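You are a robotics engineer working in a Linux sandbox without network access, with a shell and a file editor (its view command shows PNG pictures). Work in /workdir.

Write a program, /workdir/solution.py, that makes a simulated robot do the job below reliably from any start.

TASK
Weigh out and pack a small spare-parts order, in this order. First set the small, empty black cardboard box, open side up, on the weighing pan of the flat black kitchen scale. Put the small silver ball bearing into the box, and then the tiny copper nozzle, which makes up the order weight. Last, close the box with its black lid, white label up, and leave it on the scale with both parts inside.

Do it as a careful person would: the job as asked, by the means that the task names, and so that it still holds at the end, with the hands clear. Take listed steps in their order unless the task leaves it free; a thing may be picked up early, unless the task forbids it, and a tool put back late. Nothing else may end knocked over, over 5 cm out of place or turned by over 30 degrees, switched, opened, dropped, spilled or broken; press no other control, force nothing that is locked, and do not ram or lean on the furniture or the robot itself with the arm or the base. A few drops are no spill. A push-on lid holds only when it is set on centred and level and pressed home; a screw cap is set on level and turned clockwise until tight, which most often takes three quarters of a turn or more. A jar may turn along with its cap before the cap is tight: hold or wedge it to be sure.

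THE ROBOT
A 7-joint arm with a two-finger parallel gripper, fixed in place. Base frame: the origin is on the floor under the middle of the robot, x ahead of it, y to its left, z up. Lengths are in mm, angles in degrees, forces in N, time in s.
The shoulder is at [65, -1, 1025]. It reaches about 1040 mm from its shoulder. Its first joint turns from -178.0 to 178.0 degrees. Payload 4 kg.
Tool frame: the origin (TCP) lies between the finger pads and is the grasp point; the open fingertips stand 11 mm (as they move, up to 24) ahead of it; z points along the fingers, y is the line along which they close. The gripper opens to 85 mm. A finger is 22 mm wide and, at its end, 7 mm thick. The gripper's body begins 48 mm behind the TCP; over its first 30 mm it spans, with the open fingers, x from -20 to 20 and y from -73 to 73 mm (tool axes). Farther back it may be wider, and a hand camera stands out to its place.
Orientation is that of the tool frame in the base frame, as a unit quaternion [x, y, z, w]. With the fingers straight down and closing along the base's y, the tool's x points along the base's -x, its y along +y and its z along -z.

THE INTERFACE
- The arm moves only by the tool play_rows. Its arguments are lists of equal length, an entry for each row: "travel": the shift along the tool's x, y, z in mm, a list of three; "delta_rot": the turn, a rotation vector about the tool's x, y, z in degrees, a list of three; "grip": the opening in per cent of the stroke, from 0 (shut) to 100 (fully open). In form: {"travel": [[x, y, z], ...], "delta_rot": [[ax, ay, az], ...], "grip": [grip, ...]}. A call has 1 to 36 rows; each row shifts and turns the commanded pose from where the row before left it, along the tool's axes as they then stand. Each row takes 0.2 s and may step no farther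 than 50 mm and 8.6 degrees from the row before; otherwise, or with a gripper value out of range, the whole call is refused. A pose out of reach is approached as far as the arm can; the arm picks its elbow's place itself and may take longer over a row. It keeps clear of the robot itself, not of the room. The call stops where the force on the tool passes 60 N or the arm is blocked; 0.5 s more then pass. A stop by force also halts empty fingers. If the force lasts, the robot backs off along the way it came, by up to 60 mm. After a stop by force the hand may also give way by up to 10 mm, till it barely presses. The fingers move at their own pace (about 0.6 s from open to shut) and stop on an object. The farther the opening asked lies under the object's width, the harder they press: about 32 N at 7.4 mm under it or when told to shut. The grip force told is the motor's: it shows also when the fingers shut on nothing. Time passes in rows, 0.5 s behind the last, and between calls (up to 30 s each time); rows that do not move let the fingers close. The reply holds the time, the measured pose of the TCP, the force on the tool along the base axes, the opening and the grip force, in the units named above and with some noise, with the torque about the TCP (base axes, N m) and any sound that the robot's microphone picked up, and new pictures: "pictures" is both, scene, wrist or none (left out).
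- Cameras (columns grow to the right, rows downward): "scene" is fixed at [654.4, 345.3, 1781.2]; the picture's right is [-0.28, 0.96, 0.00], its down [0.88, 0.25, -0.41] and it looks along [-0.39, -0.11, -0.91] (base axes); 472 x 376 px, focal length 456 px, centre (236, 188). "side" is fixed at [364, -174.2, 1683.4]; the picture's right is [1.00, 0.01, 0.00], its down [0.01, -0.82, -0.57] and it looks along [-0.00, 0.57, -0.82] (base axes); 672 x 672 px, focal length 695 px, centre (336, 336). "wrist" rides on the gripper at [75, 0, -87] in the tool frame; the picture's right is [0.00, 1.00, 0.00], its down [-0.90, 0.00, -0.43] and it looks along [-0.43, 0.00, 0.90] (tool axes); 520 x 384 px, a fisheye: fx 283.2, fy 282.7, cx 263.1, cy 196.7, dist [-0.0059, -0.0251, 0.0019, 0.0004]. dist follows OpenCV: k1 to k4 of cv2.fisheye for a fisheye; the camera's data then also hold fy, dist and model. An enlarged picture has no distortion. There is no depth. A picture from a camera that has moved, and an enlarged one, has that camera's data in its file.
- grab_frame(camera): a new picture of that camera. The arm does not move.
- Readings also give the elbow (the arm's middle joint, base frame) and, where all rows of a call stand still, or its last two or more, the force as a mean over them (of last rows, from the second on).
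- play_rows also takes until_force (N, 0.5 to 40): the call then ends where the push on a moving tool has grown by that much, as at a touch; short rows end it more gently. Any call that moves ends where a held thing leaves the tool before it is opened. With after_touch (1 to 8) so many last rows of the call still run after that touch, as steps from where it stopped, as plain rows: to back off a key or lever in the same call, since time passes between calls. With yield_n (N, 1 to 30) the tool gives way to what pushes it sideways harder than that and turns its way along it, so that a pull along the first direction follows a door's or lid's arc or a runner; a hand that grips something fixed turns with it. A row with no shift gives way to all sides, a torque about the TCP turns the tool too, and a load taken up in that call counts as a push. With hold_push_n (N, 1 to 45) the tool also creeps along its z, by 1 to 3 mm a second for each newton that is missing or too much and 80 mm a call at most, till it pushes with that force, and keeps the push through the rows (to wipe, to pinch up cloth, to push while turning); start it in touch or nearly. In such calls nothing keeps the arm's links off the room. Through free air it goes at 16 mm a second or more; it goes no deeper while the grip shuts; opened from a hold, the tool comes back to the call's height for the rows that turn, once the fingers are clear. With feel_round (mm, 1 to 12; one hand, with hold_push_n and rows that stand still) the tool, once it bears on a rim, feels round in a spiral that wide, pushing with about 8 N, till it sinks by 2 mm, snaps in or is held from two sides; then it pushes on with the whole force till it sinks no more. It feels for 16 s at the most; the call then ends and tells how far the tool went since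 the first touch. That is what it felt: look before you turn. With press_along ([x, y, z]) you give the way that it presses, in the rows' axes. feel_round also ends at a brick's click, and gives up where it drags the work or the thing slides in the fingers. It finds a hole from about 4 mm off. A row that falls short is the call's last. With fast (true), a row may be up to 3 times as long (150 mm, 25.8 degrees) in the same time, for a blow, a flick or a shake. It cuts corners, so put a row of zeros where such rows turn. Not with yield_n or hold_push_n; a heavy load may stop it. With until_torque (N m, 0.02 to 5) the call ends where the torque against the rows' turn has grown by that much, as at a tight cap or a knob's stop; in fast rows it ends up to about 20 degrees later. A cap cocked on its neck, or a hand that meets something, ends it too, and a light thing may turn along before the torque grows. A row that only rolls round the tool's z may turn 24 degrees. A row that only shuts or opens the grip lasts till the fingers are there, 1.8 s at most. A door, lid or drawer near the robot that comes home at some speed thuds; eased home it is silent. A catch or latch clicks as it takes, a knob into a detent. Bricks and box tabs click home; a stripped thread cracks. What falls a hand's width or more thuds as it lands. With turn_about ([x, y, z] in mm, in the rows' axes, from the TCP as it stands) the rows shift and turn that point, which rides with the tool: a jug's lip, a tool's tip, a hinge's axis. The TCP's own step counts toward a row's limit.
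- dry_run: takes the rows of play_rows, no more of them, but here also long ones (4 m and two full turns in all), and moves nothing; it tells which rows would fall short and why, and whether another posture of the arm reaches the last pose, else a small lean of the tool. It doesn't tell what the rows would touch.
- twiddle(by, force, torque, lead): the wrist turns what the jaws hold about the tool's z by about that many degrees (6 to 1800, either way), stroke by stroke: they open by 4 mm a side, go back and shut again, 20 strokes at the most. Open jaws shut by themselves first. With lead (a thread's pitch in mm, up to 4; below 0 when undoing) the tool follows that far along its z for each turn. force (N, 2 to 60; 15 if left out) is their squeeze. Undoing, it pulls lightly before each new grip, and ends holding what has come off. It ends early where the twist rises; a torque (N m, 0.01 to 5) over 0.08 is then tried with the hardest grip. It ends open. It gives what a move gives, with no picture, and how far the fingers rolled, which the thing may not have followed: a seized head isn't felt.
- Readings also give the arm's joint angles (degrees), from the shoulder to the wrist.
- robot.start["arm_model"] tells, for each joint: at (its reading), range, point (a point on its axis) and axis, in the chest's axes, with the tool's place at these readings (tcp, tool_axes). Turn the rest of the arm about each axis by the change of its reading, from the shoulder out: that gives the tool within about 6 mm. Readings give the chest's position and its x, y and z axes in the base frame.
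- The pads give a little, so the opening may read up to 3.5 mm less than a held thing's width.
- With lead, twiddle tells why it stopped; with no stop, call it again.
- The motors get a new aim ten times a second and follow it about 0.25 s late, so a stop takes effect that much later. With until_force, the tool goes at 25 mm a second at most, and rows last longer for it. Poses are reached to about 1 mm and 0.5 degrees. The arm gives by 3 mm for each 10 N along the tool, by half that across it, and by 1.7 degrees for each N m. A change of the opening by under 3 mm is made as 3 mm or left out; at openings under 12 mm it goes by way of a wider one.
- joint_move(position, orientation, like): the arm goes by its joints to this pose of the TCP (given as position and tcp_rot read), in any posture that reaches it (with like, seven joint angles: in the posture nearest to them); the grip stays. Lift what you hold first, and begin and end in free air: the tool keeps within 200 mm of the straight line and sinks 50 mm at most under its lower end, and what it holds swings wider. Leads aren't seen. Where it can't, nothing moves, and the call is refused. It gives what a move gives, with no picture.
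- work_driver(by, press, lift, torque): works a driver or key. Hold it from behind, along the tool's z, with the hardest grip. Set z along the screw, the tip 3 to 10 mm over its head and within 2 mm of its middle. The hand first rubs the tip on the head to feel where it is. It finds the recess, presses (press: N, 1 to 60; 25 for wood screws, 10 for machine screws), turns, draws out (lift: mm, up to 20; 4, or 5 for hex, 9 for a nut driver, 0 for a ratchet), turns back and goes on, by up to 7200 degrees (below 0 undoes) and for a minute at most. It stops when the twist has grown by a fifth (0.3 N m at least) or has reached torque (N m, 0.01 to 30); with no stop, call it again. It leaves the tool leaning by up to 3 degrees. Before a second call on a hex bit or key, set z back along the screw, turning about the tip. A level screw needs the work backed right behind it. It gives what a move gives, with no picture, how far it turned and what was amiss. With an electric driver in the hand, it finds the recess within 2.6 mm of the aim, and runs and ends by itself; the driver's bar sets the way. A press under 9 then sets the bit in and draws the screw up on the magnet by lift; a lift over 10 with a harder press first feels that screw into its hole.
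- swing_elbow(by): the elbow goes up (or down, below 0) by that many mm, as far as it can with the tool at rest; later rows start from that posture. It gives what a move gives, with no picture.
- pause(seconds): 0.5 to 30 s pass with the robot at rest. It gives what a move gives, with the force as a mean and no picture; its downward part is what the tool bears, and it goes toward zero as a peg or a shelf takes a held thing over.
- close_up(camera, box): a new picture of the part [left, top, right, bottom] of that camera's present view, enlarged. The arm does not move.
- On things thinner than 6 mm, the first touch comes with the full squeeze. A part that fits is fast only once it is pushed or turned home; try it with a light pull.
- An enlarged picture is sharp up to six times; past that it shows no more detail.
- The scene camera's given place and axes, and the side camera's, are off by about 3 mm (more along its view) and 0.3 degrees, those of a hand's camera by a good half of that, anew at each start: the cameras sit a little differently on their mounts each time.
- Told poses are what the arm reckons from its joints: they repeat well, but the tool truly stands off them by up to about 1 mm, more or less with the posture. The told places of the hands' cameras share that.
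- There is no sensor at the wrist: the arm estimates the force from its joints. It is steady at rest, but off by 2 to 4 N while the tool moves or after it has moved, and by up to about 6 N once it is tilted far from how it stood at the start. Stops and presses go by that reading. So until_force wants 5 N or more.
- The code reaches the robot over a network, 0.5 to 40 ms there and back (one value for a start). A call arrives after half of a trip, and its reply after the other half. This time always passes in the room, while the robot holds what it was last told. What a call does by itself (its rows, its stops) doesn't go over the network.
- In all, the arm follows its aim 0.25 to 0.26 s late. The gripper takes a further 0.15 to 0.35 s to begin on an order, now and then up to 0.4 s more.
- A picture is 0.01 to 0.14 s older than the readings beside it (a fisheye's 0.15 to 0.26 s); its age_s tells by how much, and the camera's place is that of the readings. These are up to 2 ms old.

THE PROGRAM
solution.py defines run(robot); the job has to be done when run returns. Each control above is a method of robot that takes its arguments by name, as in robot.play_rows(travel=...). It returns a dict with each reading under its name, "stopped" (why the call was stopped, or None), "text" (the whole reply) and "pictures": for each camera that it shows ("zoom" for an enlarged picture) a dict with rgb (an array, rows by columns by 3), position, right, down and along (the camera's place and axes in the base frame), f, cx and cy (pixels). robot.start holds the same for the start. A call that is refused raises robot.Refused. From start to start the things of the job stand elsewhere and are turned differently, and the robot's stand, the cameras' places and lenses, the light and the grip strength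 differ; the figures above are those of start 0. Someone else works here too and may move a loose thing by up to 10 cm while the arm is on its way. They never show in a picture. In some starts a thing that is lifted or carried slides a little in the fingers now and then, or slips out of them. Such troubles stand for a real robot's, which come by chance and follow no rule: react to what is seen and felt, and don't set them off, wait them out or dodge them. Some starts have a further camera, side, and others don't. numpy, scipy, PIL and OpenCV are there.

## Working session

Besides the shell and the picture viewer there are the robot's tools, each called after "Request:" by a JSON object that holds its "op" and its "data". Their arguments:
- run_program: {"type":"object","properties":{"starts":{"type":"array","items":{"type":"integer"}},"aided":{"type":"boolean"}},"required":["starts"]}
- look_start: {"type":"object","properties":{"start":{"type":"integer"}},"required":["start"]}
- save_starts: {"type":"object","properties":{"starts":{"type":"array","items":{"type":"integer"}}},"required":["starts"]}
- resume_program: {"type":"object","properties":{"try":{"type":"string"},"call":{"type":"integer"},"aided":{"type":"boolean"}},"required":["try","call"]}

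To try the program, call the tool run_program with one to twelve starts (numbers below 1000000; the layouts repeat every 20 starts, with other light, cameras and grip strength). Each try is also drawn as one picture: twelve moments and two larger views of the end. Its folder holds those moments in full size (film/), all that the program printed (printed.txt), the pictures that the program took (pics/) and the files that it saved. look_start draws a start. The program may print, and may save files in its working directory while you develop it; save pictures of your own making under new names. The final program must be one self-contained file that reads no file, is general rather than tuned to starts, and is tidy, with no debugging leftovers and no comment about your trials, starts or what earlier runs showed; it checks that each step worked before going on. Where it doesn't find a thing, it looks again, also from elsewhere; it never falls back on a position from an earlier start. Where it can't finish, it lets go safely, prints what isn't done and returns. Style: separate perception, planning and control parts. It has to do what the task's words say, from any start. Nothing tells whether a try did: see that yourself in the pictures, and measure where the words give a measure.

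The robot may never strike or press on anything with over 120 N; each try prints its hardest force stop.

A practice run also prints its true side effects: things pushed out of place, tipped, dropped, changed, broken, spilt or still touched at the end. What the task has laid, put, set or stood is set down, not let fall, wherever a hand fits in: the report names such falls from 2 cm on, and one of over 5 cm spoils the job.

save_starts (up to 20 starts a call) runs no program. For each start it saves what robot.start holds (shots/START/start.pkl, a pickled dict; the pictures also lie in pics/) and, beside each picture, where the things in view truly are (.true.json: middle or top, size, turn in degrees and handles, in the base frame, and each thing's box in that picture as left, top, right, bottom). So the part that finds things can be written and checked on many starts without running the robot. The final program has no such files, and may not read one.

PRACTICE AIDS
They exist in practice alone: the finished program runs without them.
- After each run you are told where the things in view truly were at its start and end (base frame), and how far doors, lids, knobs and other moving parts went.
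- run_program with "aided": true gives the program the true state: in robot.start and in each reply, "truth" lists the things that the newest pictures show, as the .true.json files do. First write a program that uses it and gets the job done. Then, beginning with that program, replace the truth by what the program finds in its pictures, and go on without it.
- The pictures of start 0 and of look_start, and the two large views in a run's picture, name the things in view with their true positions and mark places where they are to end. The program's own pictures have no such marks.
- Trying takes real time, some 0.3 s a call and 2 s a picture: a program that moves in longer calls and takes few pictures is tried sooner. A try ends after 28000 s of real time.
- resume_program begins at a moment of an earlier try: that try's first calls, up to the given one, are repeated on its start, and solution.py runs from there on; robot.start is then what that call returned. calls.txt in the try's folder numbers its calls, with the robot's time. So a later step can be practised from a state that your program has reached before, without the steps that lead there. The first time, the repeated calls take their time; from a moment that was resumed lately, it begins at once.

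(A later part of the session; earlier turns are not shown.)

```bash
cd /workdir && cat src/d_scene.py src/e_plan.py
```

```text
# How each thing is found and held: spot finds it in a wide view, pinpoint and fit in a close one,
# with a score of at least trust; it may lean on something at about one of the slopes.
# It is gripped squeeze under its width, with the fingertips clear above its foot (upright, on its side).
Kind = namedtuple("Kind", "name size spot pinpoint fit trust slopes squeeze clear")
THE_BOX = Kind("box", BOX, spot_box, spot_rim, fit_box,
               trust=0.65, slopes=range(15, 46, 6), squeeze=4.5, clear=(2.5, None))
THE_BEARING = Kind("bearing", BEARING, spot_bearing, spot_bearing, fit_bearing,
                   trust=0.7, slopes=range(35, 71, 7), squeeze=7.5, clear=(1.5, 8.0))
THE_NOZZLE = Kind("nozzle", NOZZLE, spot_nozzle, spot_nozzle, None,
                  trust=0.6, slopes=(), squeeze=5.0, clear=(3.0, -0.5))
THE_LID = Kind("lid", LID, spot_lid, spot_lid, fit_lid,
               trust=0.7, slopes=(25, 40), squeeze=3.3, clear=(2.5, None))


def within(pose, size, points, margin=0.0):
    """Whether points lie over a thing's footprint, widened by a margin."""
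    return np.all(abs(pose.inverse()(points)[..., :2]) <= np.array(size[:2]) / 2 + margin, axis=-1)


def is_closed(lid, box):
    """Whether the lid sits level and home on the box, which it may have nudged a little."""
    home = box.p[2] + BOX[2] + LID_WALL - LID[2]
    return lid.tilt < 6 and abs(lid.p[2] - home) < 3.2 and apart(lid.p, box.p) < 12


class Scene:
    """What is known of the bench, the scale and the box, and what follows for the other things."""

    def __init__(self):
        self.bench, self.scale, self.box = None, None, None
        self.inside = {}        # the poses of the parts in the box, by name

    @property
    def pan(self):
        return self.scale @ Pose(PAN_MIDDLE)

    def height_at(self, point):
        return self.bench.z + SCALE[2] * within(self.scale, SCALE, point)

    def learn_height(self, pose):
        """Corrects the bench's height by a thing that lies flat and was measured from close by."""
        error = pose.p[2] - self.height_at(pose.p)
        if abs(error) < 10 and pose.tilt < 2:
            self.bench = self.bench._replace(z=self.bench.z + error)
            self.scale = self.scale.shifted(error * UP)

    def is_on_pan(self, box):
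        return box.tilt < 5 and within(self.pan, PAN, box(outline(BOX, 0)), -3).all()

    def is_on_bearing(self, nozzle):
        """Whether the nozzle, seen from straight above, rests on the bearing: not beside it, not in its bore."""
        bearing = self.inside.get(THE_BEARING.name)
        return bearing is not None and BORE / 2 < apart(nozzle.p, bearing.p) < BEARING[0] / 2 + 1

    def find_scale(self, view, near, half):
        """Updates the scale's pose; returns whether it was seen."""
        best = spot_scale(view, self.bench, level(near[0], near[1], self.bench.z), half)[0]
        if best.score > 0.7:
            self.scale = best.pose
        return best.score > 0.7

    def scale_is_in_place(self, view):
        """Whether those edges of the scale that lie ahead of the hand are where they were."""
        slab, steps = neutral(view, self.bench), []
        for a, b, _ in pieces(self.scale(outline(SCALE, SCALE[2])), 0):
            inwards = 12 * np.cross(UP, b - a) / np.linalg.norm(b - a)
            pixels = np.round(view.project(np.array([a + inwards, a - inwards]))).astype(int)
            if view.tool.inverse()(a)[0] > 25 and (pixels >= 0).all() and (pixels < slab.shape[::-1]).all():
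                steps.append(slab[pixels[0, 1], pixels[0, 0]] - slab[pixels[1, 1], pixels[1, 0]] > 0.5)
        return sum(steps) >= 0.65 * len(steps)

    def leaning(self, kind, view, near, half):
        """Sightings of a thing near a point that leans on the scale's edge or on the box's rim."""
        ledges = [self.scale(outline(SCALE, SCALE[2]))]
        if self.box and kind is not THE_BOX:
            ledges += [self.box(outline(BOX, BOX[2])), self.box(outline(BOX, BOX[2], WALL))[::-1]]
        found = []
        for a, b, _ in [side for corners in ledges for side in pieces(corners, 0, 55)]:
            along = (b - a) / np.linalg.norm(b - a)
            rest = a + along * np.clip((near - a) @ along, 0, (b - a) @ along)
            for slope in kind.slopes if apart(rest, near) < half + kind.size[0] / 2 else ():
                ramp = Pose(rest, turn(slope * along)) @ Pose(10 * np.cross(along, UP))
                found += [one for one in kind.pinpoint(view, self.bench, ramp, 12 + min(half, 50))
                          if self.height_at(one.pose.p) < one.pose.p[2] < rest[2] + 3]
        return distinct(found, 0)

    def glimpse(self, kind, view):
        """The best sighting on the bench in a whole wide view, or None."""
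        found = kind.spot(view, self.bench, level(*view.middle(self.bench.z)), 280)
        return best_of((one for one in found if self.height_at(one.pose.p) == self.bench.z), kind.trust)

    def find(self, kind, view, near, half, rough=False):
        """The best sighting within half of a point, on the bench, on the scale or leaning, or None."""
        def checked(sightings):
            if kind.fit is None or rough:
                return sightings
            return [kind.fit(view, one.pose) for one in sightings if one.score > 0.3]

        found = []
        for z in {self.height_at(near + half * np.array([x, y, 0])) for x in (-1, 0, 1) for y in (-1, 0, 1)}:
            spot = kind.spot if rough and z == self.bench.z else kind.pinpoint
            sightings = spot(view, self.bench, level(near[0], near[1], z), half)
            found += checked([one for one in sightings if self.height_at(one.pose.p) == z])
        best = best_of(found, kind.trust if rough else 0.85)
        if (best is None or best.pose.tilt > 15) and (kind is THE_BEARING or not rough):
            found = checked(self.leaning(kind, view, near, half)) + found
        return best_of(found, kind.trust)

    def confirm(self, kind, view, pose, half=8):
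        """The exact pose of a thing that should be at about this one, or None if it isn't."""
        if kind.fit:
            found = [kind.fit(view, pose)]
            if found[0].score < 0.9:
                found += [kind.fit(view, one.pose) for one in kind.pinpoint(view, self.bench, pose, half)[:3]]
        else:
            found = [one._replace(pose=Pose(one.pose.p, pose.R)) for one in kind.pinpoint(view, self.bench, pose, 16)]
        best = best_of(found, kind.trust)
        if best and kind is THE_BOX and abs(nearest(best.pose.yaw - pose.yaw, 0)) > 90:
            return best.pose @ level(0, 0, 0, 180)
        return best and best.pose

    def contents(self, view):
        """The poses of the parts that lie in the box, by name."""
        found = {}
        for kind in (THE_BEARING, THE_NOZZLE):
            for one in kind.pinpoint(view, self.bench, self.box.shifted(FLOOR * UP), 40):
                if one.score > 0.55 and within(self.box, BOX - 2 * WALL, one.pose.p, 3 - kind.size[0] / 2):
                    found.setdefault(kind.name, one.pose)
        return found


class Map:
    """A plan of the bench: where the latest views showed wood, and how tall the rest may be."""

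    CELL, HALF, LOW, TALL = 4, 1100, 18.0, 100.0

    def __init__(self, scene):
        y, x = np.mgrid[-self.HALF:self.HALF + 1:self.CELL, -self.HALF:self.HALF + 1:self.CELL]
        self.scene, self.cells = scene, np.dstack([x, y, 0.0 * x])
        self.solid, self.on_bench = np.ones(x.shape), np.zeros(x.shape, bool)

    def take_in(self, view):
        """Adds a view from above, except where the open fingers hide the bench."""
        bench = self.scene.bench
        solid = np.maximum(neutral(view, bench), np.float32(view.red > bench.red + 0.15))
        solid = cv2.GaussianBlur(solid, (0, 0), 0.4 * self.CELL * view.resolution(view.middle(bench.z)))
        down, right = (np.indices(solid.shape) - view.centre[::-1, None, None]) / view.f
        solid[(down > 0.12) & (abs(right) > 0.28)] = np.nan
        laid = view.on_plane(solid, level(0, 0, bench.z), self.HALF, 1 / self.CELL)
        self.solid = np.where(np.isnan(laid), self.solid, laid)
        labels, count = ndimage.label(ndimage.binary_opening(self.solid < 0.5, iterations=4))
        if count:
            wood = labels == 1 + np.argmax(np.bincount(labels.ravel())[1:])
            hull = cv2.convexHull(np.int32(np.argwhere(wood)[:, ::-1]))
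            self.on_bench = ndimage.binary_erosion(cv2.fillConvexPoly(np.uint8(wood), hull, 1), iterations=5)

    def at(self, layer, points):
        index = np.clip(np.round((points + self.HALF) / self.CELL).astype(int), 0, len(layer) - 1)
        return layer[index[..., 1], index[..., 0]]

    def heights(self, kind, pose):
        """Heights of all but one thing. Large shapes, the unseen and what is off the bench count as tall."""
        scale = self.scene.scale
        solid = (self.solid > 0.5) & self.on_bench & ~within(pose, kind.size, self.cells, 7)
        others = solid & ~within(scale, SCALE, self.cells, 10)
        labels, _ = ndimage.label(ndimage.binary_closing(others, iterations=2) | others, np.ones((3, 3)))
        heights = SCALE[2] * (within(scale, SCALE, self.cells, 1) | (solid & ~others))
        heights[within(scale @ Pose(BUTTON), (20, 20), self.cells)] = BUTTON[2] + 2
        for label, patch in enumerate(ndimage.find_objects(labels), 1):
            shape = labels[patch] == label
            large = max(shape.shape) * self.CELL > 90 and ndimage.binary_erosion(shape, iterations=2).any()
            heights[patch][shape] = self.TALL if large else self.LOW
        return np.where(self.on_bench | (heights > 0), heights, self.TALL)

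    def obstacles(self, kind, pose):
        """The tops of what stands on the bench round a thing, as points."""
        heights = self.heights(kind, pose)
        near = (self.on_bench | (heights < self.TALL)) & (heights > 0) & within(pose, (280, 280), self.cells)
        tops = self.cells[near] + (self.scene.bench.z + heights[near, None]) * UP
        rim = self.scene.box([a for a, _, _ in pieces(outline(BOX, BOX[2]), 0, 3)])
        return tops if kind is THE_BOX else np.vstack([tops, rim])

    def hazards(self, kind, pose):
        """How unwise it is to carry a thing over each place: near tall things, the edge, or loose things."""
        heights = self.heights(kind, pose)
        loose = (heights > 0) & ~(within(self.scene.scale, SCALE, self.cells, 10) & (heights <= SCALE[2]))
        to_tall, to_loose = (ndimage.distance_transform_edt(~m) * self.CELL for m in (heights == self.TALL, loose))
        return 60 * np.clip(1 - to_tall / 100, 0, 1) ** 2 + 3 * np.clip(1 - to_loose / (kind.size[0] / 2 + 25), 0, 1)

    def room(self, kind, pose):
        """How far the bare bench reaches round each place, but for one thing."""
        return ndimage.distance_transform_edt(self.heights(kind, pose) == 0) * self.CELL

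    def free_place(self, kind, pose):
        """The place nearest to a thing's own where it has bare bench all round."""
        cost = np.linalg.norm((self.cells - pose.p)[..., :2], axis=-1) + 20 * (70 - self.room(kind, pose)).clip(0)
        return self.cells.reshape(-1, 3)[np.argmin(cost)] + self.scene.bench.z * UP


# ----------------------------------------------------------------------------- planning

SHOULDER, HAND_LENGTH = np.array([60.0, 0.0, 1025.0]), 309.5
REACH, EASY_REACH, MOST_ROLL = 724.0, 712.0, 140.0      # from shoulder to wrist; of the last joint
LOOK_HEIGHT, HOVER = 260.0, 42.0
CARRY = 24.0        # a carried thing's height over the pan: just above the box, so that a slip does no harm
USUAL_AZIMUTHS, ALL_AZIMUTHS = (10, 35, 60), (-40, -15, 10, 35, 60, 85)

# A grip is the tool's pose in the thing's frame, the thing's width, and the opening on the way to it.
Grip = namedtuple("Grip", "tool width opening")


def azimuth(point):
    return np.degrees(np.arctan2(point[1] - SHOULDER[1], point[0] - SHOULDER[0]))


def hand_frame(heading, lean=0.0):
    """Fingers down and camera towards the heading; a lean swings the fingertips that way too."""
    return turn(heading * UP) @ np.diag([1.0, -1.0, -1.0]) @ turn([0, lean, 0])


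def lean_and_heading(tool):
    """Splits an orientation into a turn about a level axis and a heading near the arm's own."""
    axis = np.cross(-UP, tool.R[:, 2])
    sine = max(np.linalg.norm(axis), 1e-9)
    lean = axis / sine * np.degrees(np.arctan2(sine, -tool.R[2, 2]))
    return lean, nearest(Pose(R=turn(-lean) @ tool.R).yaw, azimuth(tool.p))


def roll(tool):
    return abs(lean_and_heading(tool)[1] - azimuth(tool.p))


def reachable(tool, reach=REACH):
    return np.linalg.norm(tool([0, 0, -HAND_LENGTH]) - SHOULDER) < reach and roll(tool) < MOST_ROLL


def path(start, end, step):
    """Poses along a straight line; the hand turns the way that keeps its last joint in range."""
    (lean0, heading0), (lean1, heading1) = lean_and_heading(start), lean_and_heading(end)
    swing = abs(heading1 - heading0) + np.linalg.norm(lean1 - lean0)
    count = int(np.ceil(max(np.linalg.norm(end.p - start.p) / step, swing / 8, 1)))
    return [Pose(start.p + (end.p - start.p) * t,
                 turn(lean0 + (lean1 - lean0) * t) @ hand_frame(heading0 + (heading1 - heading0) * t))
            for t in np.arange(1, count + 1) / count]


def leaned_into_reach(tool, pivot):
    """The pose, leaned outwards about a point as little as is needed to reach it."""
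    for lean in range(0, 45, 2):
        leaned = Pose(pivot, turn(lean * direction(azimuth(pivot) - 90))) @ tool.shifted(-pivot)
        if reachable(leaned):
            break
    return leaned


def look_pose(point, height):
    """The camera looks straight down from a height over the point, or from as near as it gets."""
    R = hand_frame(azimuth(point), CAMERA_PITCH)
    tool = Pose(point + height * UP - R @ CAMERA_PLACE, R)
    while not reachable(tool, EASY_REACH) and apart(tool.p, SHOULDER) > 400:
        tool = tool.shifted(-5 * direction(azimuth(point)))
    return tool


def high_pose(point):
    """Looks down on a point from well above the shoulder, clear of all that stands on the bench."""
    return look_pose(np.array([point[0], point[1], SHOULDER[2]]), 265)


def survey_points(azimuths):
    """Places over which the camera sees the bench in front of the robot."""
    rings = [(400, 560)[::(-1) ** i] for i in range(len(azimuths))]
    return [SHOULDER + radius * direction(angle) for angle, radii in zip(azimuths, rings) for radius in radii]


def crowding(points, obstacles, margin):
    """How far, on average, points come nearer than a margin to the columns under the obstacles."""
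    if not len(obstacles):
        return 0.0
    offset = points[:, None] - obstacles
    offset[..., 2] = offset[..., 2].clip(0)
    return np.mean(np.clip(margin - np.linalg.norm(offset, axis=2).min(1), 0, None))


def finger_points(opening):
    return [(x * FINGER_WIDTH / 2, side * (opening / 2 + out), fingertip(opening) - back)
            for x in (-1, 0, 1) for side in (-1, 1) for out, back in FINGER_PROFILE]


def is_hemmed_in(tool, opening, obstacles):
    """Whether a finger would come down on something tall, or right beside it."""
    return crowding(tool(finger_points(opening)), obstacles[obstacles[:, 2] > tool.p[2] + 20], 8) > 0


def hand_crowding(tool, opening, obstacles):
    """What it costs to bring the fingers, the gripper's body and the camera so near to the obstacles."""
    fingers = tool(finger_points(opening))
    body = tool([(x, y, -48) for x in (-30, 30) for y in (-73, 0, 73)] + [(100, y, -70) for y in (-25, 25)])
    return (50 * crowding(fingers, obstacles, 7) + 3 * crowding(body, obstacles, 12)
            + 60 * (crowding(fingers, obstacles, 2.5) > 0) + 60 * is_hemmed_in(tool, opening, obstacles))


def upright_frame(bearing):
    """A level frame under a leaning bearing, with y along its level diameter."""
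    middle, normal = bearing(BEARING[2] / 2 * UP), bearing.R[:, 2]
    depth = BEARING[0] / 2 * np.hypot(normal[0], normal[1]) + BEARING[2] / 2 * abs(normal[2])
    return level(*(middle - depth * UP), np.degrees(np.arctan2(normal[1], normal[0])))


def leanings(kind, heading, width, shift, lying):
    """One way to take a thing, with the hand leaning ever more; the pads stay upright.

    The small parts are held towards the pads' edge: the nozzle where the camera sees it,
    and either of them, the more the flatter it lies, towards the corner that dips when the hand leans.
    """
    for lean in range(0, 46, 3):
        along = {THE_NOZZLE.name: 5 - lean / (1 if lying else 3), THE_BEARING.name: -lean / 3}.get(kind.name, 0)
        along, R = np.clip(along + shift, -7, 7), hand_frame(heading, lean)
        height = kind.clear[lying] + (FINGER_WIDTH / 2 - 3 + along) * np.sin(np.radians(lean))
        yield Grip(Pose(height * UP - R @ [along, 0, fingertip(width)], R), width, width + 12), lean


def plan_grip(kind, pose, obstacles, floor, goals, lying, failed):
    """The cheapest grip that the arm reaches, here and with the thing at one of the goals.

    failed lists tool poses from which a grip has come to nothing; these are not repeated.
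    """
    def feasible(grip):
        tool = pose @ grip.tool
        return (reachable(tool, EASY_REACH) and reachable(tool.shifted(HOVER * UP))
                and (not goals or any(reachable(goal @ grip.tool) for goal in goals)))

    def cost(grip):
        tool = pose @ grip.tool
        repeats = sum(apart(tool.p, old.p) < 4 and abs(nearest(tool.yaw - old.yaw, 0, 180)) < 25 for old in failed)
        return 0.05 * roll(tool) + 60 * repeats + hand_crowding(tool, grip.opening, obstacles)

    obstacles = obstacles[obstacles[:, 2] > floor + 3]
    boxy = kind is THE_BOX or kind is THE_LID
    options = []
    for heading in range(0, 360, 90 if boxy else 180 if lying and kind is THE_BEARING else 15):
        askew = (boxy or lying) and heading % 180 != 0
        for shift in (0, -6, 6):
            ways = leanings(kind, heading, kind.size[0 if askew else 1], shift, lying)
            grip, lean = next((way for way in ways if feasible(way[0])), (None, 0))
            if grip:
                effort = lean + 0.05 * lean ** 2 + abs(shift) + askew * (25 if boxy else 80)
                narrow = grip._replace(opening=grip.width + 5)
                options += [(effort + cost(grip), grip), (effort + 30 + cost(narrow), narrow)]
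    if not options:
        return None
    best = min(options, key=lambda option: option[0])[1]
    tips = (pose @ best.tool)(outline([FINGER_WIDTH - 6, best.width + 2 * FINGER_END], fingertip(best.width)))
    lowest = floor + min(kind.clear[lying], 1.0)
    return best._replace(tool=best.tool.shifted(max(0.0, lowest - tips[:, 2].min()) * UP))


def plan_slide(kind, pose, grip, chart):
    """The short shift over the bench that gives a thing and the hand round it the most room."""
    room, obstacles = chart.room(kind, pose), chart.obstacles(kind, pose)

    def cost(shift):
        moved = pose.shifted(shift)
        sides, tool = moved([a for a, _, _ in pieces(outline(kind.size, 0), 0)]), moved @ grip.tool
        return (30 * (20 - chart.at(room, sides)).clip(0).mean() + hand_crowding(tool, grip.opening + 10, obstacles)
                + 0.3 * apart(moved.p, SHOULDER) + 1000 * (not reachable(tool)))
    return min((40 * direction(angle) for angle in range(0, 360, 15)), key=cost)


def plan_detour(start, end, chart, hazards):
    """The point by way of which a thing is best carried from start to end."""
    across = np.cross(UP, end - start) / max(apart(start, end), 1.0)
    vias = np.array([start + (end - start) * along + across * aside
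                     for along in (0.3, 0.5, 0.1, 0.7) for aside in np.arange(-180, 181, 15)])
    t, cost = np.linspace(0, 1, 40)[:, None, None], 0
    for point in (start, end):
        hazard = chart.at(hazards, point + (vias - point) * t).mean(0)
        cost = cost + np.linalg.norm(vias - point, axis=1) * (1 + hazard)
    return vias[np.argmin(cost.round())]


def handiest(poses, grip):
    """Of several poses for a held thing, the one that suits the arm best."""
    return min(poses, key=lambda pose: 1000 * (not reachable(pose @ grip.tool)) + roll(pose @ grip.tool))


def both_ways(pose):
    return [pose, pose @ level(0, 0, 0, 180)]


def plan_drop(kind, grip, box, others):
    """The tool's pose that holds a part just over the box's floor, fingers and part clear of all else."""
    inner, radius = BOX[:2] / 2 - WALL, kind.size[0] / 2
    along = grip.tool.inverse()(kind.size[2] / 2 * UP)[0]
    fingers = np.array([FINGER_WIDTH / 2, (grip.width + 3) / 2 + FINGER_END])
    places = np.dstack(np.mgrid[-20:20.1:0.5, -14:14.1:0.5]).reshape(-1, 2)
    inward = box.inverse()(SHOULDER)[:2]
    best, most = None, -np.inf
    for heading in range(0, 360, 90):
        tcps = places - along * direction(heading)[:2]
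        room = np.minimum((inner - abs(tcps) - fingers[::-1 if heading % 180 else 1]).min(1),
                          (inner - abs(places) - radius).min(1))
        for other in others:
            distance = np.linalg.norm(places - box.inverse()(other.p)[:2], axis=1)
            room = np.minimum(room, distance - radius - BEARING[0] / 2)
        aside = np.linalg.norm(places, axis=1) + 0.1 * places[:, 0] * np.sign(inward[0])
        merit = np.minimum(room, 4.0) if others else np.minimum(room, 2.5) + 0.05 * aside
        tips = box([*tcps[np.argmax(merit)], 10.0])
        tool = Pose(tips + fingertip(grip.width) * UP, hand_frame(box.yaw + heading))
        if roll(tool) < MOST_ROLL and merit.max() - roll(tool) / 1000 > most:
            best, most = leaned_into_reach(tool, tips), merit.max() - roll(tool) / 1000
    return best


def plan_closing(box, grip):
    """Tool poses that hook one inner corner of the tilted lid over the rim and then level it.

    The hooked corner draws the box into line, so that the far walls come down outside it.
    Returns the pose above the box, the poses of the hooking, and the pose with the lid home.
    """
    box = min(both_ways(box), key=lambda pose: abs(nearest(pose.yaw - azimuth(pose.p), 0)))
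    way_round = box.inverse() @ handiest(both_ways(box.shifted(20 * UP)), grip)
    rim_corner = BOX * [-0.5, -0.5, 1]
    lid_corner = (LID - 2 * LID_WALL) * [-0.5, -0.5, 0]

    def tool(inwards, height, tilt):
        corner = Pose(rim_corner + [inwards, inwards, height], turn(np.array([10.0, -8.0, 0]) * tilt))
        return box @ corner @ Pose(-lid_corner, way_round.R) @ grip.tool

    hooking = [tool(-2.5, height, 1) for height in np.linspace(6, -3.5, 5)[1:]]
    hooking += [tool(inwards, -3.5, 1) for inwards in np.linspace(-2.5, 1, 5)[1:]]
    hooking += [tool(1 + 2 * t, -3.5 - t, 1 - t) for t in np.linspace(0, 1, 11)[1:]]
    return tool(-2.5, 6, 1), hooking, tool(3, LID_WALL - LID[2], 0)
```

```bash
cd /workdir && cat src/b_view.py src/f_arm.py; cat dev/inject7.py; cat dev/trace.py; cat dev/load.py; cat dev/check.py; ls runs | tail -30
```

```text
# ----------------------------------------------------------------------------- perception

class View:
    """An enlarged (pinhole) picture of the hand camera, and the pose that it was taken from."""

    def __init__(self, picture, tool, mount):
        self.tool, self.camera = tool, tool @ mount
        self.f, self.centre = picture["f"], np.array([picture["cx"], picture["cy"]])
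        self.rgb = picture["rgb"].astype(np.float32)
        self.grey = np.log(self.rgb.mean(2) + 8)
        red, green, blue = cv2.split(np.log(cv2.GaussianBlur(self.rgb, (0, 0), 0.8) + 8))
        self.warm, self.red = red - blue, red - green

    def project(self, points):
        q = self.camera.inverse()(points)
        return self.centre + self.f * q[..., :2] / np.maximum(q[..., 2:], 1.0)

    def resolution(self, point):
        """Pixels per mm at a point."""
        return self.f / max(self.camera.inverse()(point)[2], 1.0)

    def slid(self, point, z):
        """The point at a height that shows at the same place in the picture as another."""
        ray = point - self.camera.p
        return self.camera.p + ray * (z - self.camera.p[2]) / ray[2]

    def middle(self, z):
        """The point at a height that shows in the middle of the picture."""
        return self.slid(self.camera([*(np.array(self.grey.shape[::-1]) / 2 - self.centre), self.f]), z)

    def on_plane(self, layer, plane, half, k):
        """A layer of the picture laid onto a plane, k pixels per mm; NaN where it is unseen."""
        n = round(half * k)
        seen = self.camera.inverse() @ plane
        lens = np.array([[self.f, 0, self.centre[0]], [0, self.f, self.centre[1]], [0, 0, 1]])
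        H = lens @ np.column_stack([seen.R[:, :2] / k, seen([-n / k, -n / k, 0])])
        return cv2.warpPerspective(layer, H, (2 * n + 1,) * 2, borderValue=np.nan,
                                   flags=cv2.INTER_LINEAR | cv2.WARP_INVERSE_MAP)


def pieces(corners, sign, length=9.0, closed=True):
    """Cuts a line into short edges (a, b, sign); sign is +1 if its left is brighter, 0 if unknown."""
    ends = list(corners) + list(corners[:1]) * closed
    edges = []
    for a, b in zip(ends, ends[1:]):
        cuts = np.linspace(a, b, 1 + max(1, round(np.linalg.norm(b - a) / length)))
        edges += [(p, q, sign) for p, q in zip(cuts, cuts[1:])]
    return edges


def fit_edges(view, edges, pose, slack, reaches=(2.0, 1.0, 0.6, 0.4), squash=(0, 0, 0)):
    """Moves a model's edges onto those in the picture, searching ever less far from them.

    slack is the doubt about the pose's three shifts and three turns, in its own axes, and
    squash that about its size along them. Returns the fitted pose and, for each edge, the
    step in brightness that was found on it.
    """
    a, b, sign = (np.array(column, float) for column in zip(*edges))
    middle, slack = (a + b) / 2, np.array(slack, float)
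    offsets = np.linspace(-3, 3, 61)

    def moved(x):
        return pose @ Pose(x[:3] * slack[:3], turn(x[3:6] * slack[3:]) * (1 + x[6] * np.array(squash)))

    x, rows = np.zeros(7), np.arange(len(a))
    for reach in reaches:
        now = moved(x)
        k = view.resolution(now(middle.mean(0)))
        pa, pb = view.project(now(a)), view.project(now(b))
        left = (pb - pa)[:, ::-1] * [1, -1] / np.linalg.norm(pb - pa, axis=1)[:, None]
        along = pa[:, None] + (pb - pa)[:, None] * np.linspace(0.05, 0.95, 15)[:, None]
        spots = along[:, :, None] + left[:, None, None] * (offsets * reach * k)[:, None]
        spots = spots.reshape(-1, len(offsets), 2).astype(np.float32)
        shade = cv2.remap(view.grey, spots, None, cv2.INTER_LINEAR, borderMode=cv2.BORDER_REPLICATE)
        profile = np.sqrt(np.exp(shade).reshape(len(a), -1, len(offsets)).mean(1))
        blur = max(0.8 / k, 0.15 * reach) / (0.1 * reach)
        step = ndimage.gaussian_filter1d(profile, blur, order=1, mode="nearest") * blur * 2.5
        step = np.where(sign[:, None] == 0, abs(step), step * sign[:, None])
        crest = (step > np.roll(step, 1, 1)) & (step >= np.roll(step, -1, 1)) & (step > 0)
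        best = np.argmax(crest * step * np.exp(-offsets ** 2 / 2), axis=1).clip(1, len(offsets) - 2)
        before, peak, after = (step[rows, best + i] for i in (-1, 0, 1))
        fine = (before - after) / np.minimum(2 * (before - 2 * peak + after), -1e-9)
        found = (offsets[best] + 0.1 * fine.clip(-1, 1)) * reach
        strength = peak * crest[rows, best]
        origin = view.project(now(middle))

        def miss(x):
            return np.sum((view.project(moved(x)(middle)) - origin) * left, axis=1) / k - found

        for _ in range(4):
            error = miss(x)
            J = np.array([miss(x + 0.01 * unit) - error for unit in np.eye(7)]).T / 0.01
            weight = np.minimum(strength, 1.0) / (1 + (2 * error / reach) ** 2) / (0.3 * reach) ** 2
            x = x - np.linalg.solve(J.T * weight @ J + np.eye(7), J.T * weight @ error + x)
    return moved(np.append(x[:6], 0)), strength * (abs(miss(x)) < max(0.3, 0.8 / k))


def calibrate_mount(pictures):
    """Finds the camera's true place on the hand from the outline of the fully open fingers."""
    blend = dict(pictures[0], rgb=np.mean([picture["rgb"] for picture in pictures], axis=0))
    tip, side, edges = fingertip(FULL_OPENING), FINGER_WIDTH / 2, []
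    for sign in (1, -1):
        y = sign * FULL_OPENING / 2
        edges += pieces(np.array([[side - 5, y, tip], [5 - side, y, tip]]), -sign, 4, False)
        edges += pieces(np.array([[-side, y, tip - 6], [-side, y, tip - 22]]), -sign, 4, False)
    view = View(blend, Pose(), MOUNT)
    fingers, steps = fit_edges(view, edges, Pose(), (4, 4, 4, 0, 0, 0), (4, 3, 2, 1, 0.6, 0.4))
    return MOUNT.shifted(-fingers.p) if np.mean(steps > 0.3) > 0.5 else MOUNT


# ----------------------------------------------------------------------------- control

class Setback(Exception):
    """A step didn't go as planned; the job looks again and goes on from what it sees."""


class GiveUp(Exception):
    """The job can't be finished."""


class Arm:
    """Moves the hand to poses in the base frame and takes pictures with its camera."""

    def __init__(self, robot):
        self.robot, self.reply = robot, robot.start
        self.aim, self.asked, self.gripping = self.pose, FULL_OPENING, False
        self.lens = robot.start["pictures"]["wrist"]

    @property
    def pose(self):
        return Pose(self.reply["position"], Rotation.from_quat(self.reply["tcp_rot"]).as_matrix())

    @property
    def holds(self):
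        return self.reply["gripper_force"] > 4 and self.reply["width"] > self.asked + 1.5

    @property
    def wound_up(self):
        """Whether the upper arm has twisted so far that the arm may run out of room."""
        return abs(self.reply["joint angles"][2]) > 52

    def off_by(self, pose):
        """The distance from a pose, with a degree counted as a millimetre."""
        return max(np.linalg.norm(self.pose.p - pose.p), np.linalg.norm(turn_of(self.pose.R.T @ pose.R)))

    def call(self, control, **arguments):
        try:
            return getattr(self.robot, control)(**arguments)
        except self.robot.Refused as refusal:
            raise Setback(f"the robot refused ({refusal})") from refusal

    def follow(self, poses, until_force=None):
        """Runs through poses; returns whether a touch ended the move."""
        options = {"until_force": until_force} if until_force else {}
        for first in range(0, len(poses), 36):
            part = poses[first:first + 36]
            rows = [a.inverse() @ b for a, b in zip([self.aim] + part, part)]
            self.reply = self.call(
                "play_rows", travel=[row.p.tolist() for row in rows],
                delta_rot=[turn_of(row.R).tolist() for row in rows],
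                grip=[100 * self.asked / FULL_OPENING] * len(rows), **options)
            stopped, short = self.reply["stopped"], not until_force and self.off_by(part[-1]) > 8
            self.aim = self.pose if stopped or short else part[-1]
            if self.gripping and not self.holds:
                self.gripping = False
                raise Setback("the thing slipped out of the fingers")
            if stopped and until_force:
                return True
            if stopped or short:
                raise Setback(stopped or "the arm fell short")
        return False

    def move(self, pose, step=40.0):
        """Goes straight to a pose through free air and comes to rest there."""
        self.follow(path(self.aim, pose, step) + [pose])
        if self.off_by(pose) > 2:
            self.aim = self.pose

    def settle(self, pose):
        """Goes to a nearby pose and takes out what the joints fall short by."""
        self.move(pose, 20)
        for _ in range(2):
            if self.off_by(pose) > 0.7:
                self.aim = self.pose
                self.move(pose)

    def feel(self, pose, force=7.0, step=1.5):
        """Goes slowly towards a pose; returns whether it touched something, and then barely presses."""
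        stopped = self.follow(path(self.aim, pose, step), force)
        held_back = not stopped and self.off_by(pose) > 3.5
        if held_back:
            self.follow([self.pose])
        return stopped or held_back

    def rise(self, by, step=20.0):
        above = self.aim.shifted(by * UP)
        self.move(leaned_into_reach(above, above([0, 0, fingertip(self.asked)])), step)

    def jaws(self, opening):
        self.asked, self.gripping = opening, False
        self.follow([self.aim])

    def grip(self, opening):
        """Closes the jaws; returns whether there is something between them."""
        self.jaws(opening)
        self.gripping = self.holds
        return self.gripping

    def unwind(self, pose):
        """Goes to a pose by the joints, into a posture with the elbow up and room to turn."""
        with suppress(Setback):
            self.reply = self.call(
                "joint_move", position=pose.p.tolist(), orientation=Rotation.from_matrix(pose.R).as_quat().tolist(),
                like=[azimuth(pose.p), 10, 0, 80, 0, 70, 0])
            self.aim = self.pose
        self.move(pose)

    def picture(self, point=None, radius=None):
        """An enlarged picture of the ground round a point, or of most of what the camera sees."""
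        box = [123, 20, 403, 270]
        if point is not None:
            ray = (self.pose @ MOUNT).inverse()(point)
            aside = max(np.hypot(ray[0], ray[1]), 1e-6)
            middle = ray[:2] / aside * np.arctan2(aside, ray[2]) * self.lens["f"] + [self.lens["cx"], self.lens["cy"]]
            half = self.lens["f"] * np.arctan(radius / np.linalg.norm(ray))
            limit = np.array(self.lens["rgb"].shape[1::-1])
            box = [int(v) for v in (*np.clip(middle - half, 0, limit - 30), *np.clip(middle + half, 30, limit))]
        return self.call("close_up", camera="wrist", box=box)["pictures"]["zoom"]


# ---- dev: the bearing is dropped again and again on the way over the box's wall
_rng = np.random.default_rng()
_st = dict(n=0, due=True, steps=0, told=True)
Job.MOST_STEPS = 70
_bb = Job.bring_to_box
def _bb2(self, plan):
    ok = _bb(self, plan)
    if ok and _st["due"] and self.held.kind is THE_BEARING:
        _st.update(due=False, steps=0, told=False, n=_st["n"] + 1)
        tool = plan(); d = direction(lean_and_heading(tool)[1])
        mid = (tool @ self.held.grip.tool.inverse()).p
        off = (self.scene.box.p - mid) @ d - _rng.choice([-1, -1, -1, 1]) * 0 - _rng.uniform(10.5, 21)
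        tool = tool.shifted((CARRY - 4) * UP + off * d)
        tips = Pose([0, 0, fingertip(22) - 3])
        tool = tool @ tips @ Pose(R=turn([0, _rng.uniform(0, 18), 0])) @ tips.inverse()
        self.arm.move(leaned_into_reach(tool, tool.p), 25)
        self.arm.jaws(27)
        raise Setback("dropped")
    return ok
Job.bring_to_box = _bb2
_ns = Job.next_step
def _ns2(self):
    step = _ns(self); t, b = _T.get("ball bearing"), _T.get("nozzle box")
    if self.scene.scale is None or not _st["n"]: return step
    rel = level(*b["centre"][:2], 898, b["yaw"]).inverse()(t["centre"]).round()
    _log("DROP" if not _st["told"] else "  then", _st["n"], rel, "tilt", t["tilt"], "box", b["tilt"], "seen in" if "bearing" in self.scene.inside else "")
    _st["told"] = True
    if "bearing" in self.scene.inside and self.scene.is_on_pan(self.scene.box):
        if _st["n"] >= 8: return None
        _st["due"] = True
        return lambda: self.put_in(THE_BEARING)
    return step
Job.next_step = _ns2


# ---- dev tracing (never in the final file)
import time as _time, traceback as _tb, pickle as _pk
_LOG = open("log.txt", "w")
_T = {}
_NM = {"box": "nozzle box", "lid": "nozzle box lid", "bearing": "ball bearing", "nozzle": "copper nozzle"}
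def _log(*a): print(*a, file=_LOG, flush=True)
def _f(x):
    if isinstance(x, Pose):
        return f"[{x.p[0]:.1f} {x.p[1]:.1f} {x.p[2]:.1f} y{x.yaw:.1f} t{x.tilt:.1f}]"
    if isinstance(x, Kind): return x.name
    if isinstance(x, View): return f"V{getattr(x, 'n', '')}"
    if isinstance(x, Sighting): return f"{x.score:.2f}{_f(x.pose)}"
    if isinstance(x, Grip): return f"grip{_f(x.tool)}w{x.width}"
    if isinstance(x, np.ndarray): return str(x.round(1)) if x.size < 5 else f"arr{x.shape}"
    if isinstance(x, (list, tuple)): return "(" + ",".join(_f(y) for y in x[:3]) + ")"
    if isinstance(x, dict): return "{" + ",".join(k + _f(v) for k, v in x.items()) + "}"
    if isinstance(x, (float, np.floating)): return f"{x:.2f}"
    if isinstance(x, (Job, Scene, Arm, Map)): return ""
    return str(x)[:60] if not callable(x) else getattr(x, "__name__", "")
def _tr(name):
    t = _T.get(_NM.get(name, ""))
    return f" TRUE {t['centre']} y{t['yaw']} t{t['tilt']} foot{t['foot_top_z'][0]}" if t else ""
_C = []
def _s(x):
    if isinstance(x, Pose): return ("pose", x.p, x.R)
    if isinstance(x, Kind): return ("kind", x.name)
    if isinstance(x, View): return ("view", x.n)
    return ("raw", x)
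def _wrap(owner, name):
    f = owner[name] if isinstance(owner, dict) else getattr(owner, name)
    def g(*a, **k):
        t0 = _time.process_time()
        if isinstance(a[0], Scene): _C.append(dict(name=name, args=[_s(x) for x in a[1:]], bench=tuple(a[0].bench), scale=_s(a[0].scale), box=_s(a[0].box), truth=dict(_T)))
        kn = [x.name for x in a if isinstance(x, Kind)] or {"measure_lid": ["lid"], "bring_to_box": ["box"], "lid_on_box": ["lid"]}.get(name)
        try: r = f(*a, **k)
        except Exception as e:
            _log(f"{name}({' '.join(map(_f, a))}) RAISED {type(e).__name__} {e}" + (_tr(kn[0]) if kn else "")); raise
        _log(f"{name}({' '.join(map(_f, a))}) -> {_f(r)} {_time.process_time() - t0:.1f}s" + (_tr(kn[0]) if kn else ""))
        return r
    if isinstance(owner, dict): owner[name] = g
    else: setattr(owner, name, g)
for _n in "find glimpse find_scale confirm contents scale_is_in_place".split(): _wrap(Scene, _n)
for _n in "next_step locate pick measure_lid bring_to_box lid_on_box let_go put_aside".split(): _wrap(Job, _n)
for _n in "plan_slide plan_grip plan_drop plan_detour is_lying is_closed measure_bench calibrate_mount".split(): _wrap(globals(), _n)
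_fb = fit_box
def fit_box(view, guess):
    r = _fb(view, guess); _log(f"fit_box({_f(view)} {_f(guess)}) -> {_f(r)}" + _tr("box")); return r
_V = []
_vi = View.__init__
def _vinit(self, picture, tool, mount):
    _vi(self, picture, tool, mount); self.n = len(_V)
    _V.append(dict(pic=dict(picture, rgb=picture["rgb"].astype(np.uint8)), p=tool.p, R=tool.R, mount=mount.p, truth=dict(_T)))
View.__init__ = _vinit
class _R:
    def __init__(s, r):
        s.r, s.start, s.Refused, s.n = r, r.start, r.Refused, 0
        if "wrist" not in (s.start.get("pictures") or {}): s.start = dict(s.start, pictures=r.grab_frame(camera="wrist")["pictures"])
    def __getattr__(s, name):
        def g(**k):
            rep = getattr(s.r, name)(**k); s.n += 1
            for t in rep.get("truth") or []: _T[t["name"]] = t
            if "position" in rep:
                P = Pose(rep["position"], Rotation.from_quat(rep["tcp_rot"]).as_matrix())
                extra = [l[:90] for l in rep["text"].split("\n") if "reach" in l or "sound" in l or "hear" in l]
                _log(f"   #{s.n} {name[:5]} n{len(k.get('grip', []))} {_f(P)} w{rep['width']}/{rep['gripper_force']} F{rep['wrist_force']} j3={rep['joint angles'][2]} j4={rep['joint angles'][3]} t{rep['time_s']} {(rep['stopped'] or '')[:50]} {extra or ''}")
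            return rep
        return g
_run = run
def run(robot):
    try: _run(_R(robot))
    except Exception:
        _log(_tb.format_exc()); raise
    finally:
        for v in _V: v["pic"]["rgb"] = cv2.imencode(".png", v["pic"]["rgb"])[1]
        _pk.dump(_V, open("views.pkl", "wb")); _pk.dump(_C, open("scene_calls.pkl", "wb"))
import resource as _res
_run3 = run
def run(robot):
    try: _run3(robot)
    finally: _log("PEAK_MB", _res.getrusage(_res.RUSAGE_SELF).ru_maxrss // 1024, "CPU", round(_time.process_time()))
import glob,pickle,sys,os,numpy as np,cv2
sys.path.insert(0,'/workdir/dev')
from mont import mont
def core(upto='z'):
    src=''.join(open(f).read() for f in sorted(glob.glob('/workdir/src/*.py')) if os.path.basename(f)[0]<=upto)
    open('/tmp/core_mod.py','w').write(src); ns={}
    exec(compile(src,'/tmp/core_mod.py','exec'),ns); return ns
def shots(run): return pickle.load(open(f'/workdir/runs/{run}/shots.pkl','rb'))
RUNS=[f'008_start{i}' for i in (0,1,2,3,6,7,8,12,14,18)]
def draw(view,edges,pose,good=None,g=0.7,k=1):
    im=(255*(view.rgb[...,::-1]/255.)**g).astype(np.uint8).copy()
    if k!=1: im=cv2.resize(im,None,fx=k,fy=k,interpolation=cv2.INTER_CUBIC)
    for i,(a,b,s) in enumerate(edges):
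        pa,pb=[tuple((((view.project(pose(p))+0.5)*k-0.5)*16).round().astype(int).tolist()) for p in (a,b)]
        cv2.line(im,pa,pb,(0,255,0) if good is None or good[i]>0.15 else (0,0,255),1,cv2.LINE_AA,4)
    return im
def views(ns,run):
    S=shots(run); m=ns['calibrate_mount']([s['pic'] for s in S if s['tag']=='survey'])
    for s in S: s['v']=ns['View'](s['pic'],ns['Pose'](s['p'],s['R']),m)
    return S,m
def true(ns,s,name):
    t=s['truth'][name]; yaw=t['yaw']+(90 if 'scale' in name else 0)
    return ns['level'](*t['centre'][:2],t['foot_top_z'][0],yaw)
np.set_printoptions(precision=2,suppress=True,linewidth=200)
def rv(ns,run):
    """views of a traced run"""
    V=pickle.load(open(f'/workdir/runs/{run}/views.pkl','rb'))
    class L:
        def __len__(s): return len(V)
        def truth(s,i): return V[i]['truth']
        def __getitem__(s,i):
            v=V[i]; pic=dict(v['pic'],rgb=cv2.imdecode(v['pic']['rgb'],1))
            return ns['View'](pic,ns['Pose'](v['p'],v['R']),ns['Pose'](v['mount'],ns['MOUNT'].R))
    return L()
def im(view,g=0.6): return (255*(view.rgb[...,::-1]/255.)**g).astype(np.uint8)
"""compact check of traced+aided runs"""
import sys,glob,os,pickle,re,numpy as np
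for d in sorted(sum((glob.glob(f'/workdir/runs/{p}*') for p in sys.argv[1:]),[])):
    L=open(d+'/log.txt').read(); pr=open(d+'/printed.txt').read().strip().split('\n')
    sc=[float(x) for x in re.findall(r'^find\(.*-> (\d\.\d+)\[',L,re.M)]
    b=re.search(r'measure_bench.*-> \(([\d.]+)',L).group(1)
    print(os.path.basename(d),pr[-1][:8],'bench',b,'minscore',min(sc),'closings',L.count('\nis_closed'),L.strip().split('\n')[-1])
031_start311
031_start316
032_start500
032_start501
032_start502
032_start503
032_start504
032_start505
032_start506
032_start507
032_start508
032_start509
032_start510
032_start511
033_start503
033_start508
033_start512
033_start513
033_start514
033_start515
033_start516
033_start517
033_start518
033_start519
033_start520
033_start521
034_start504
034_start505
034_start507
034_start514
```

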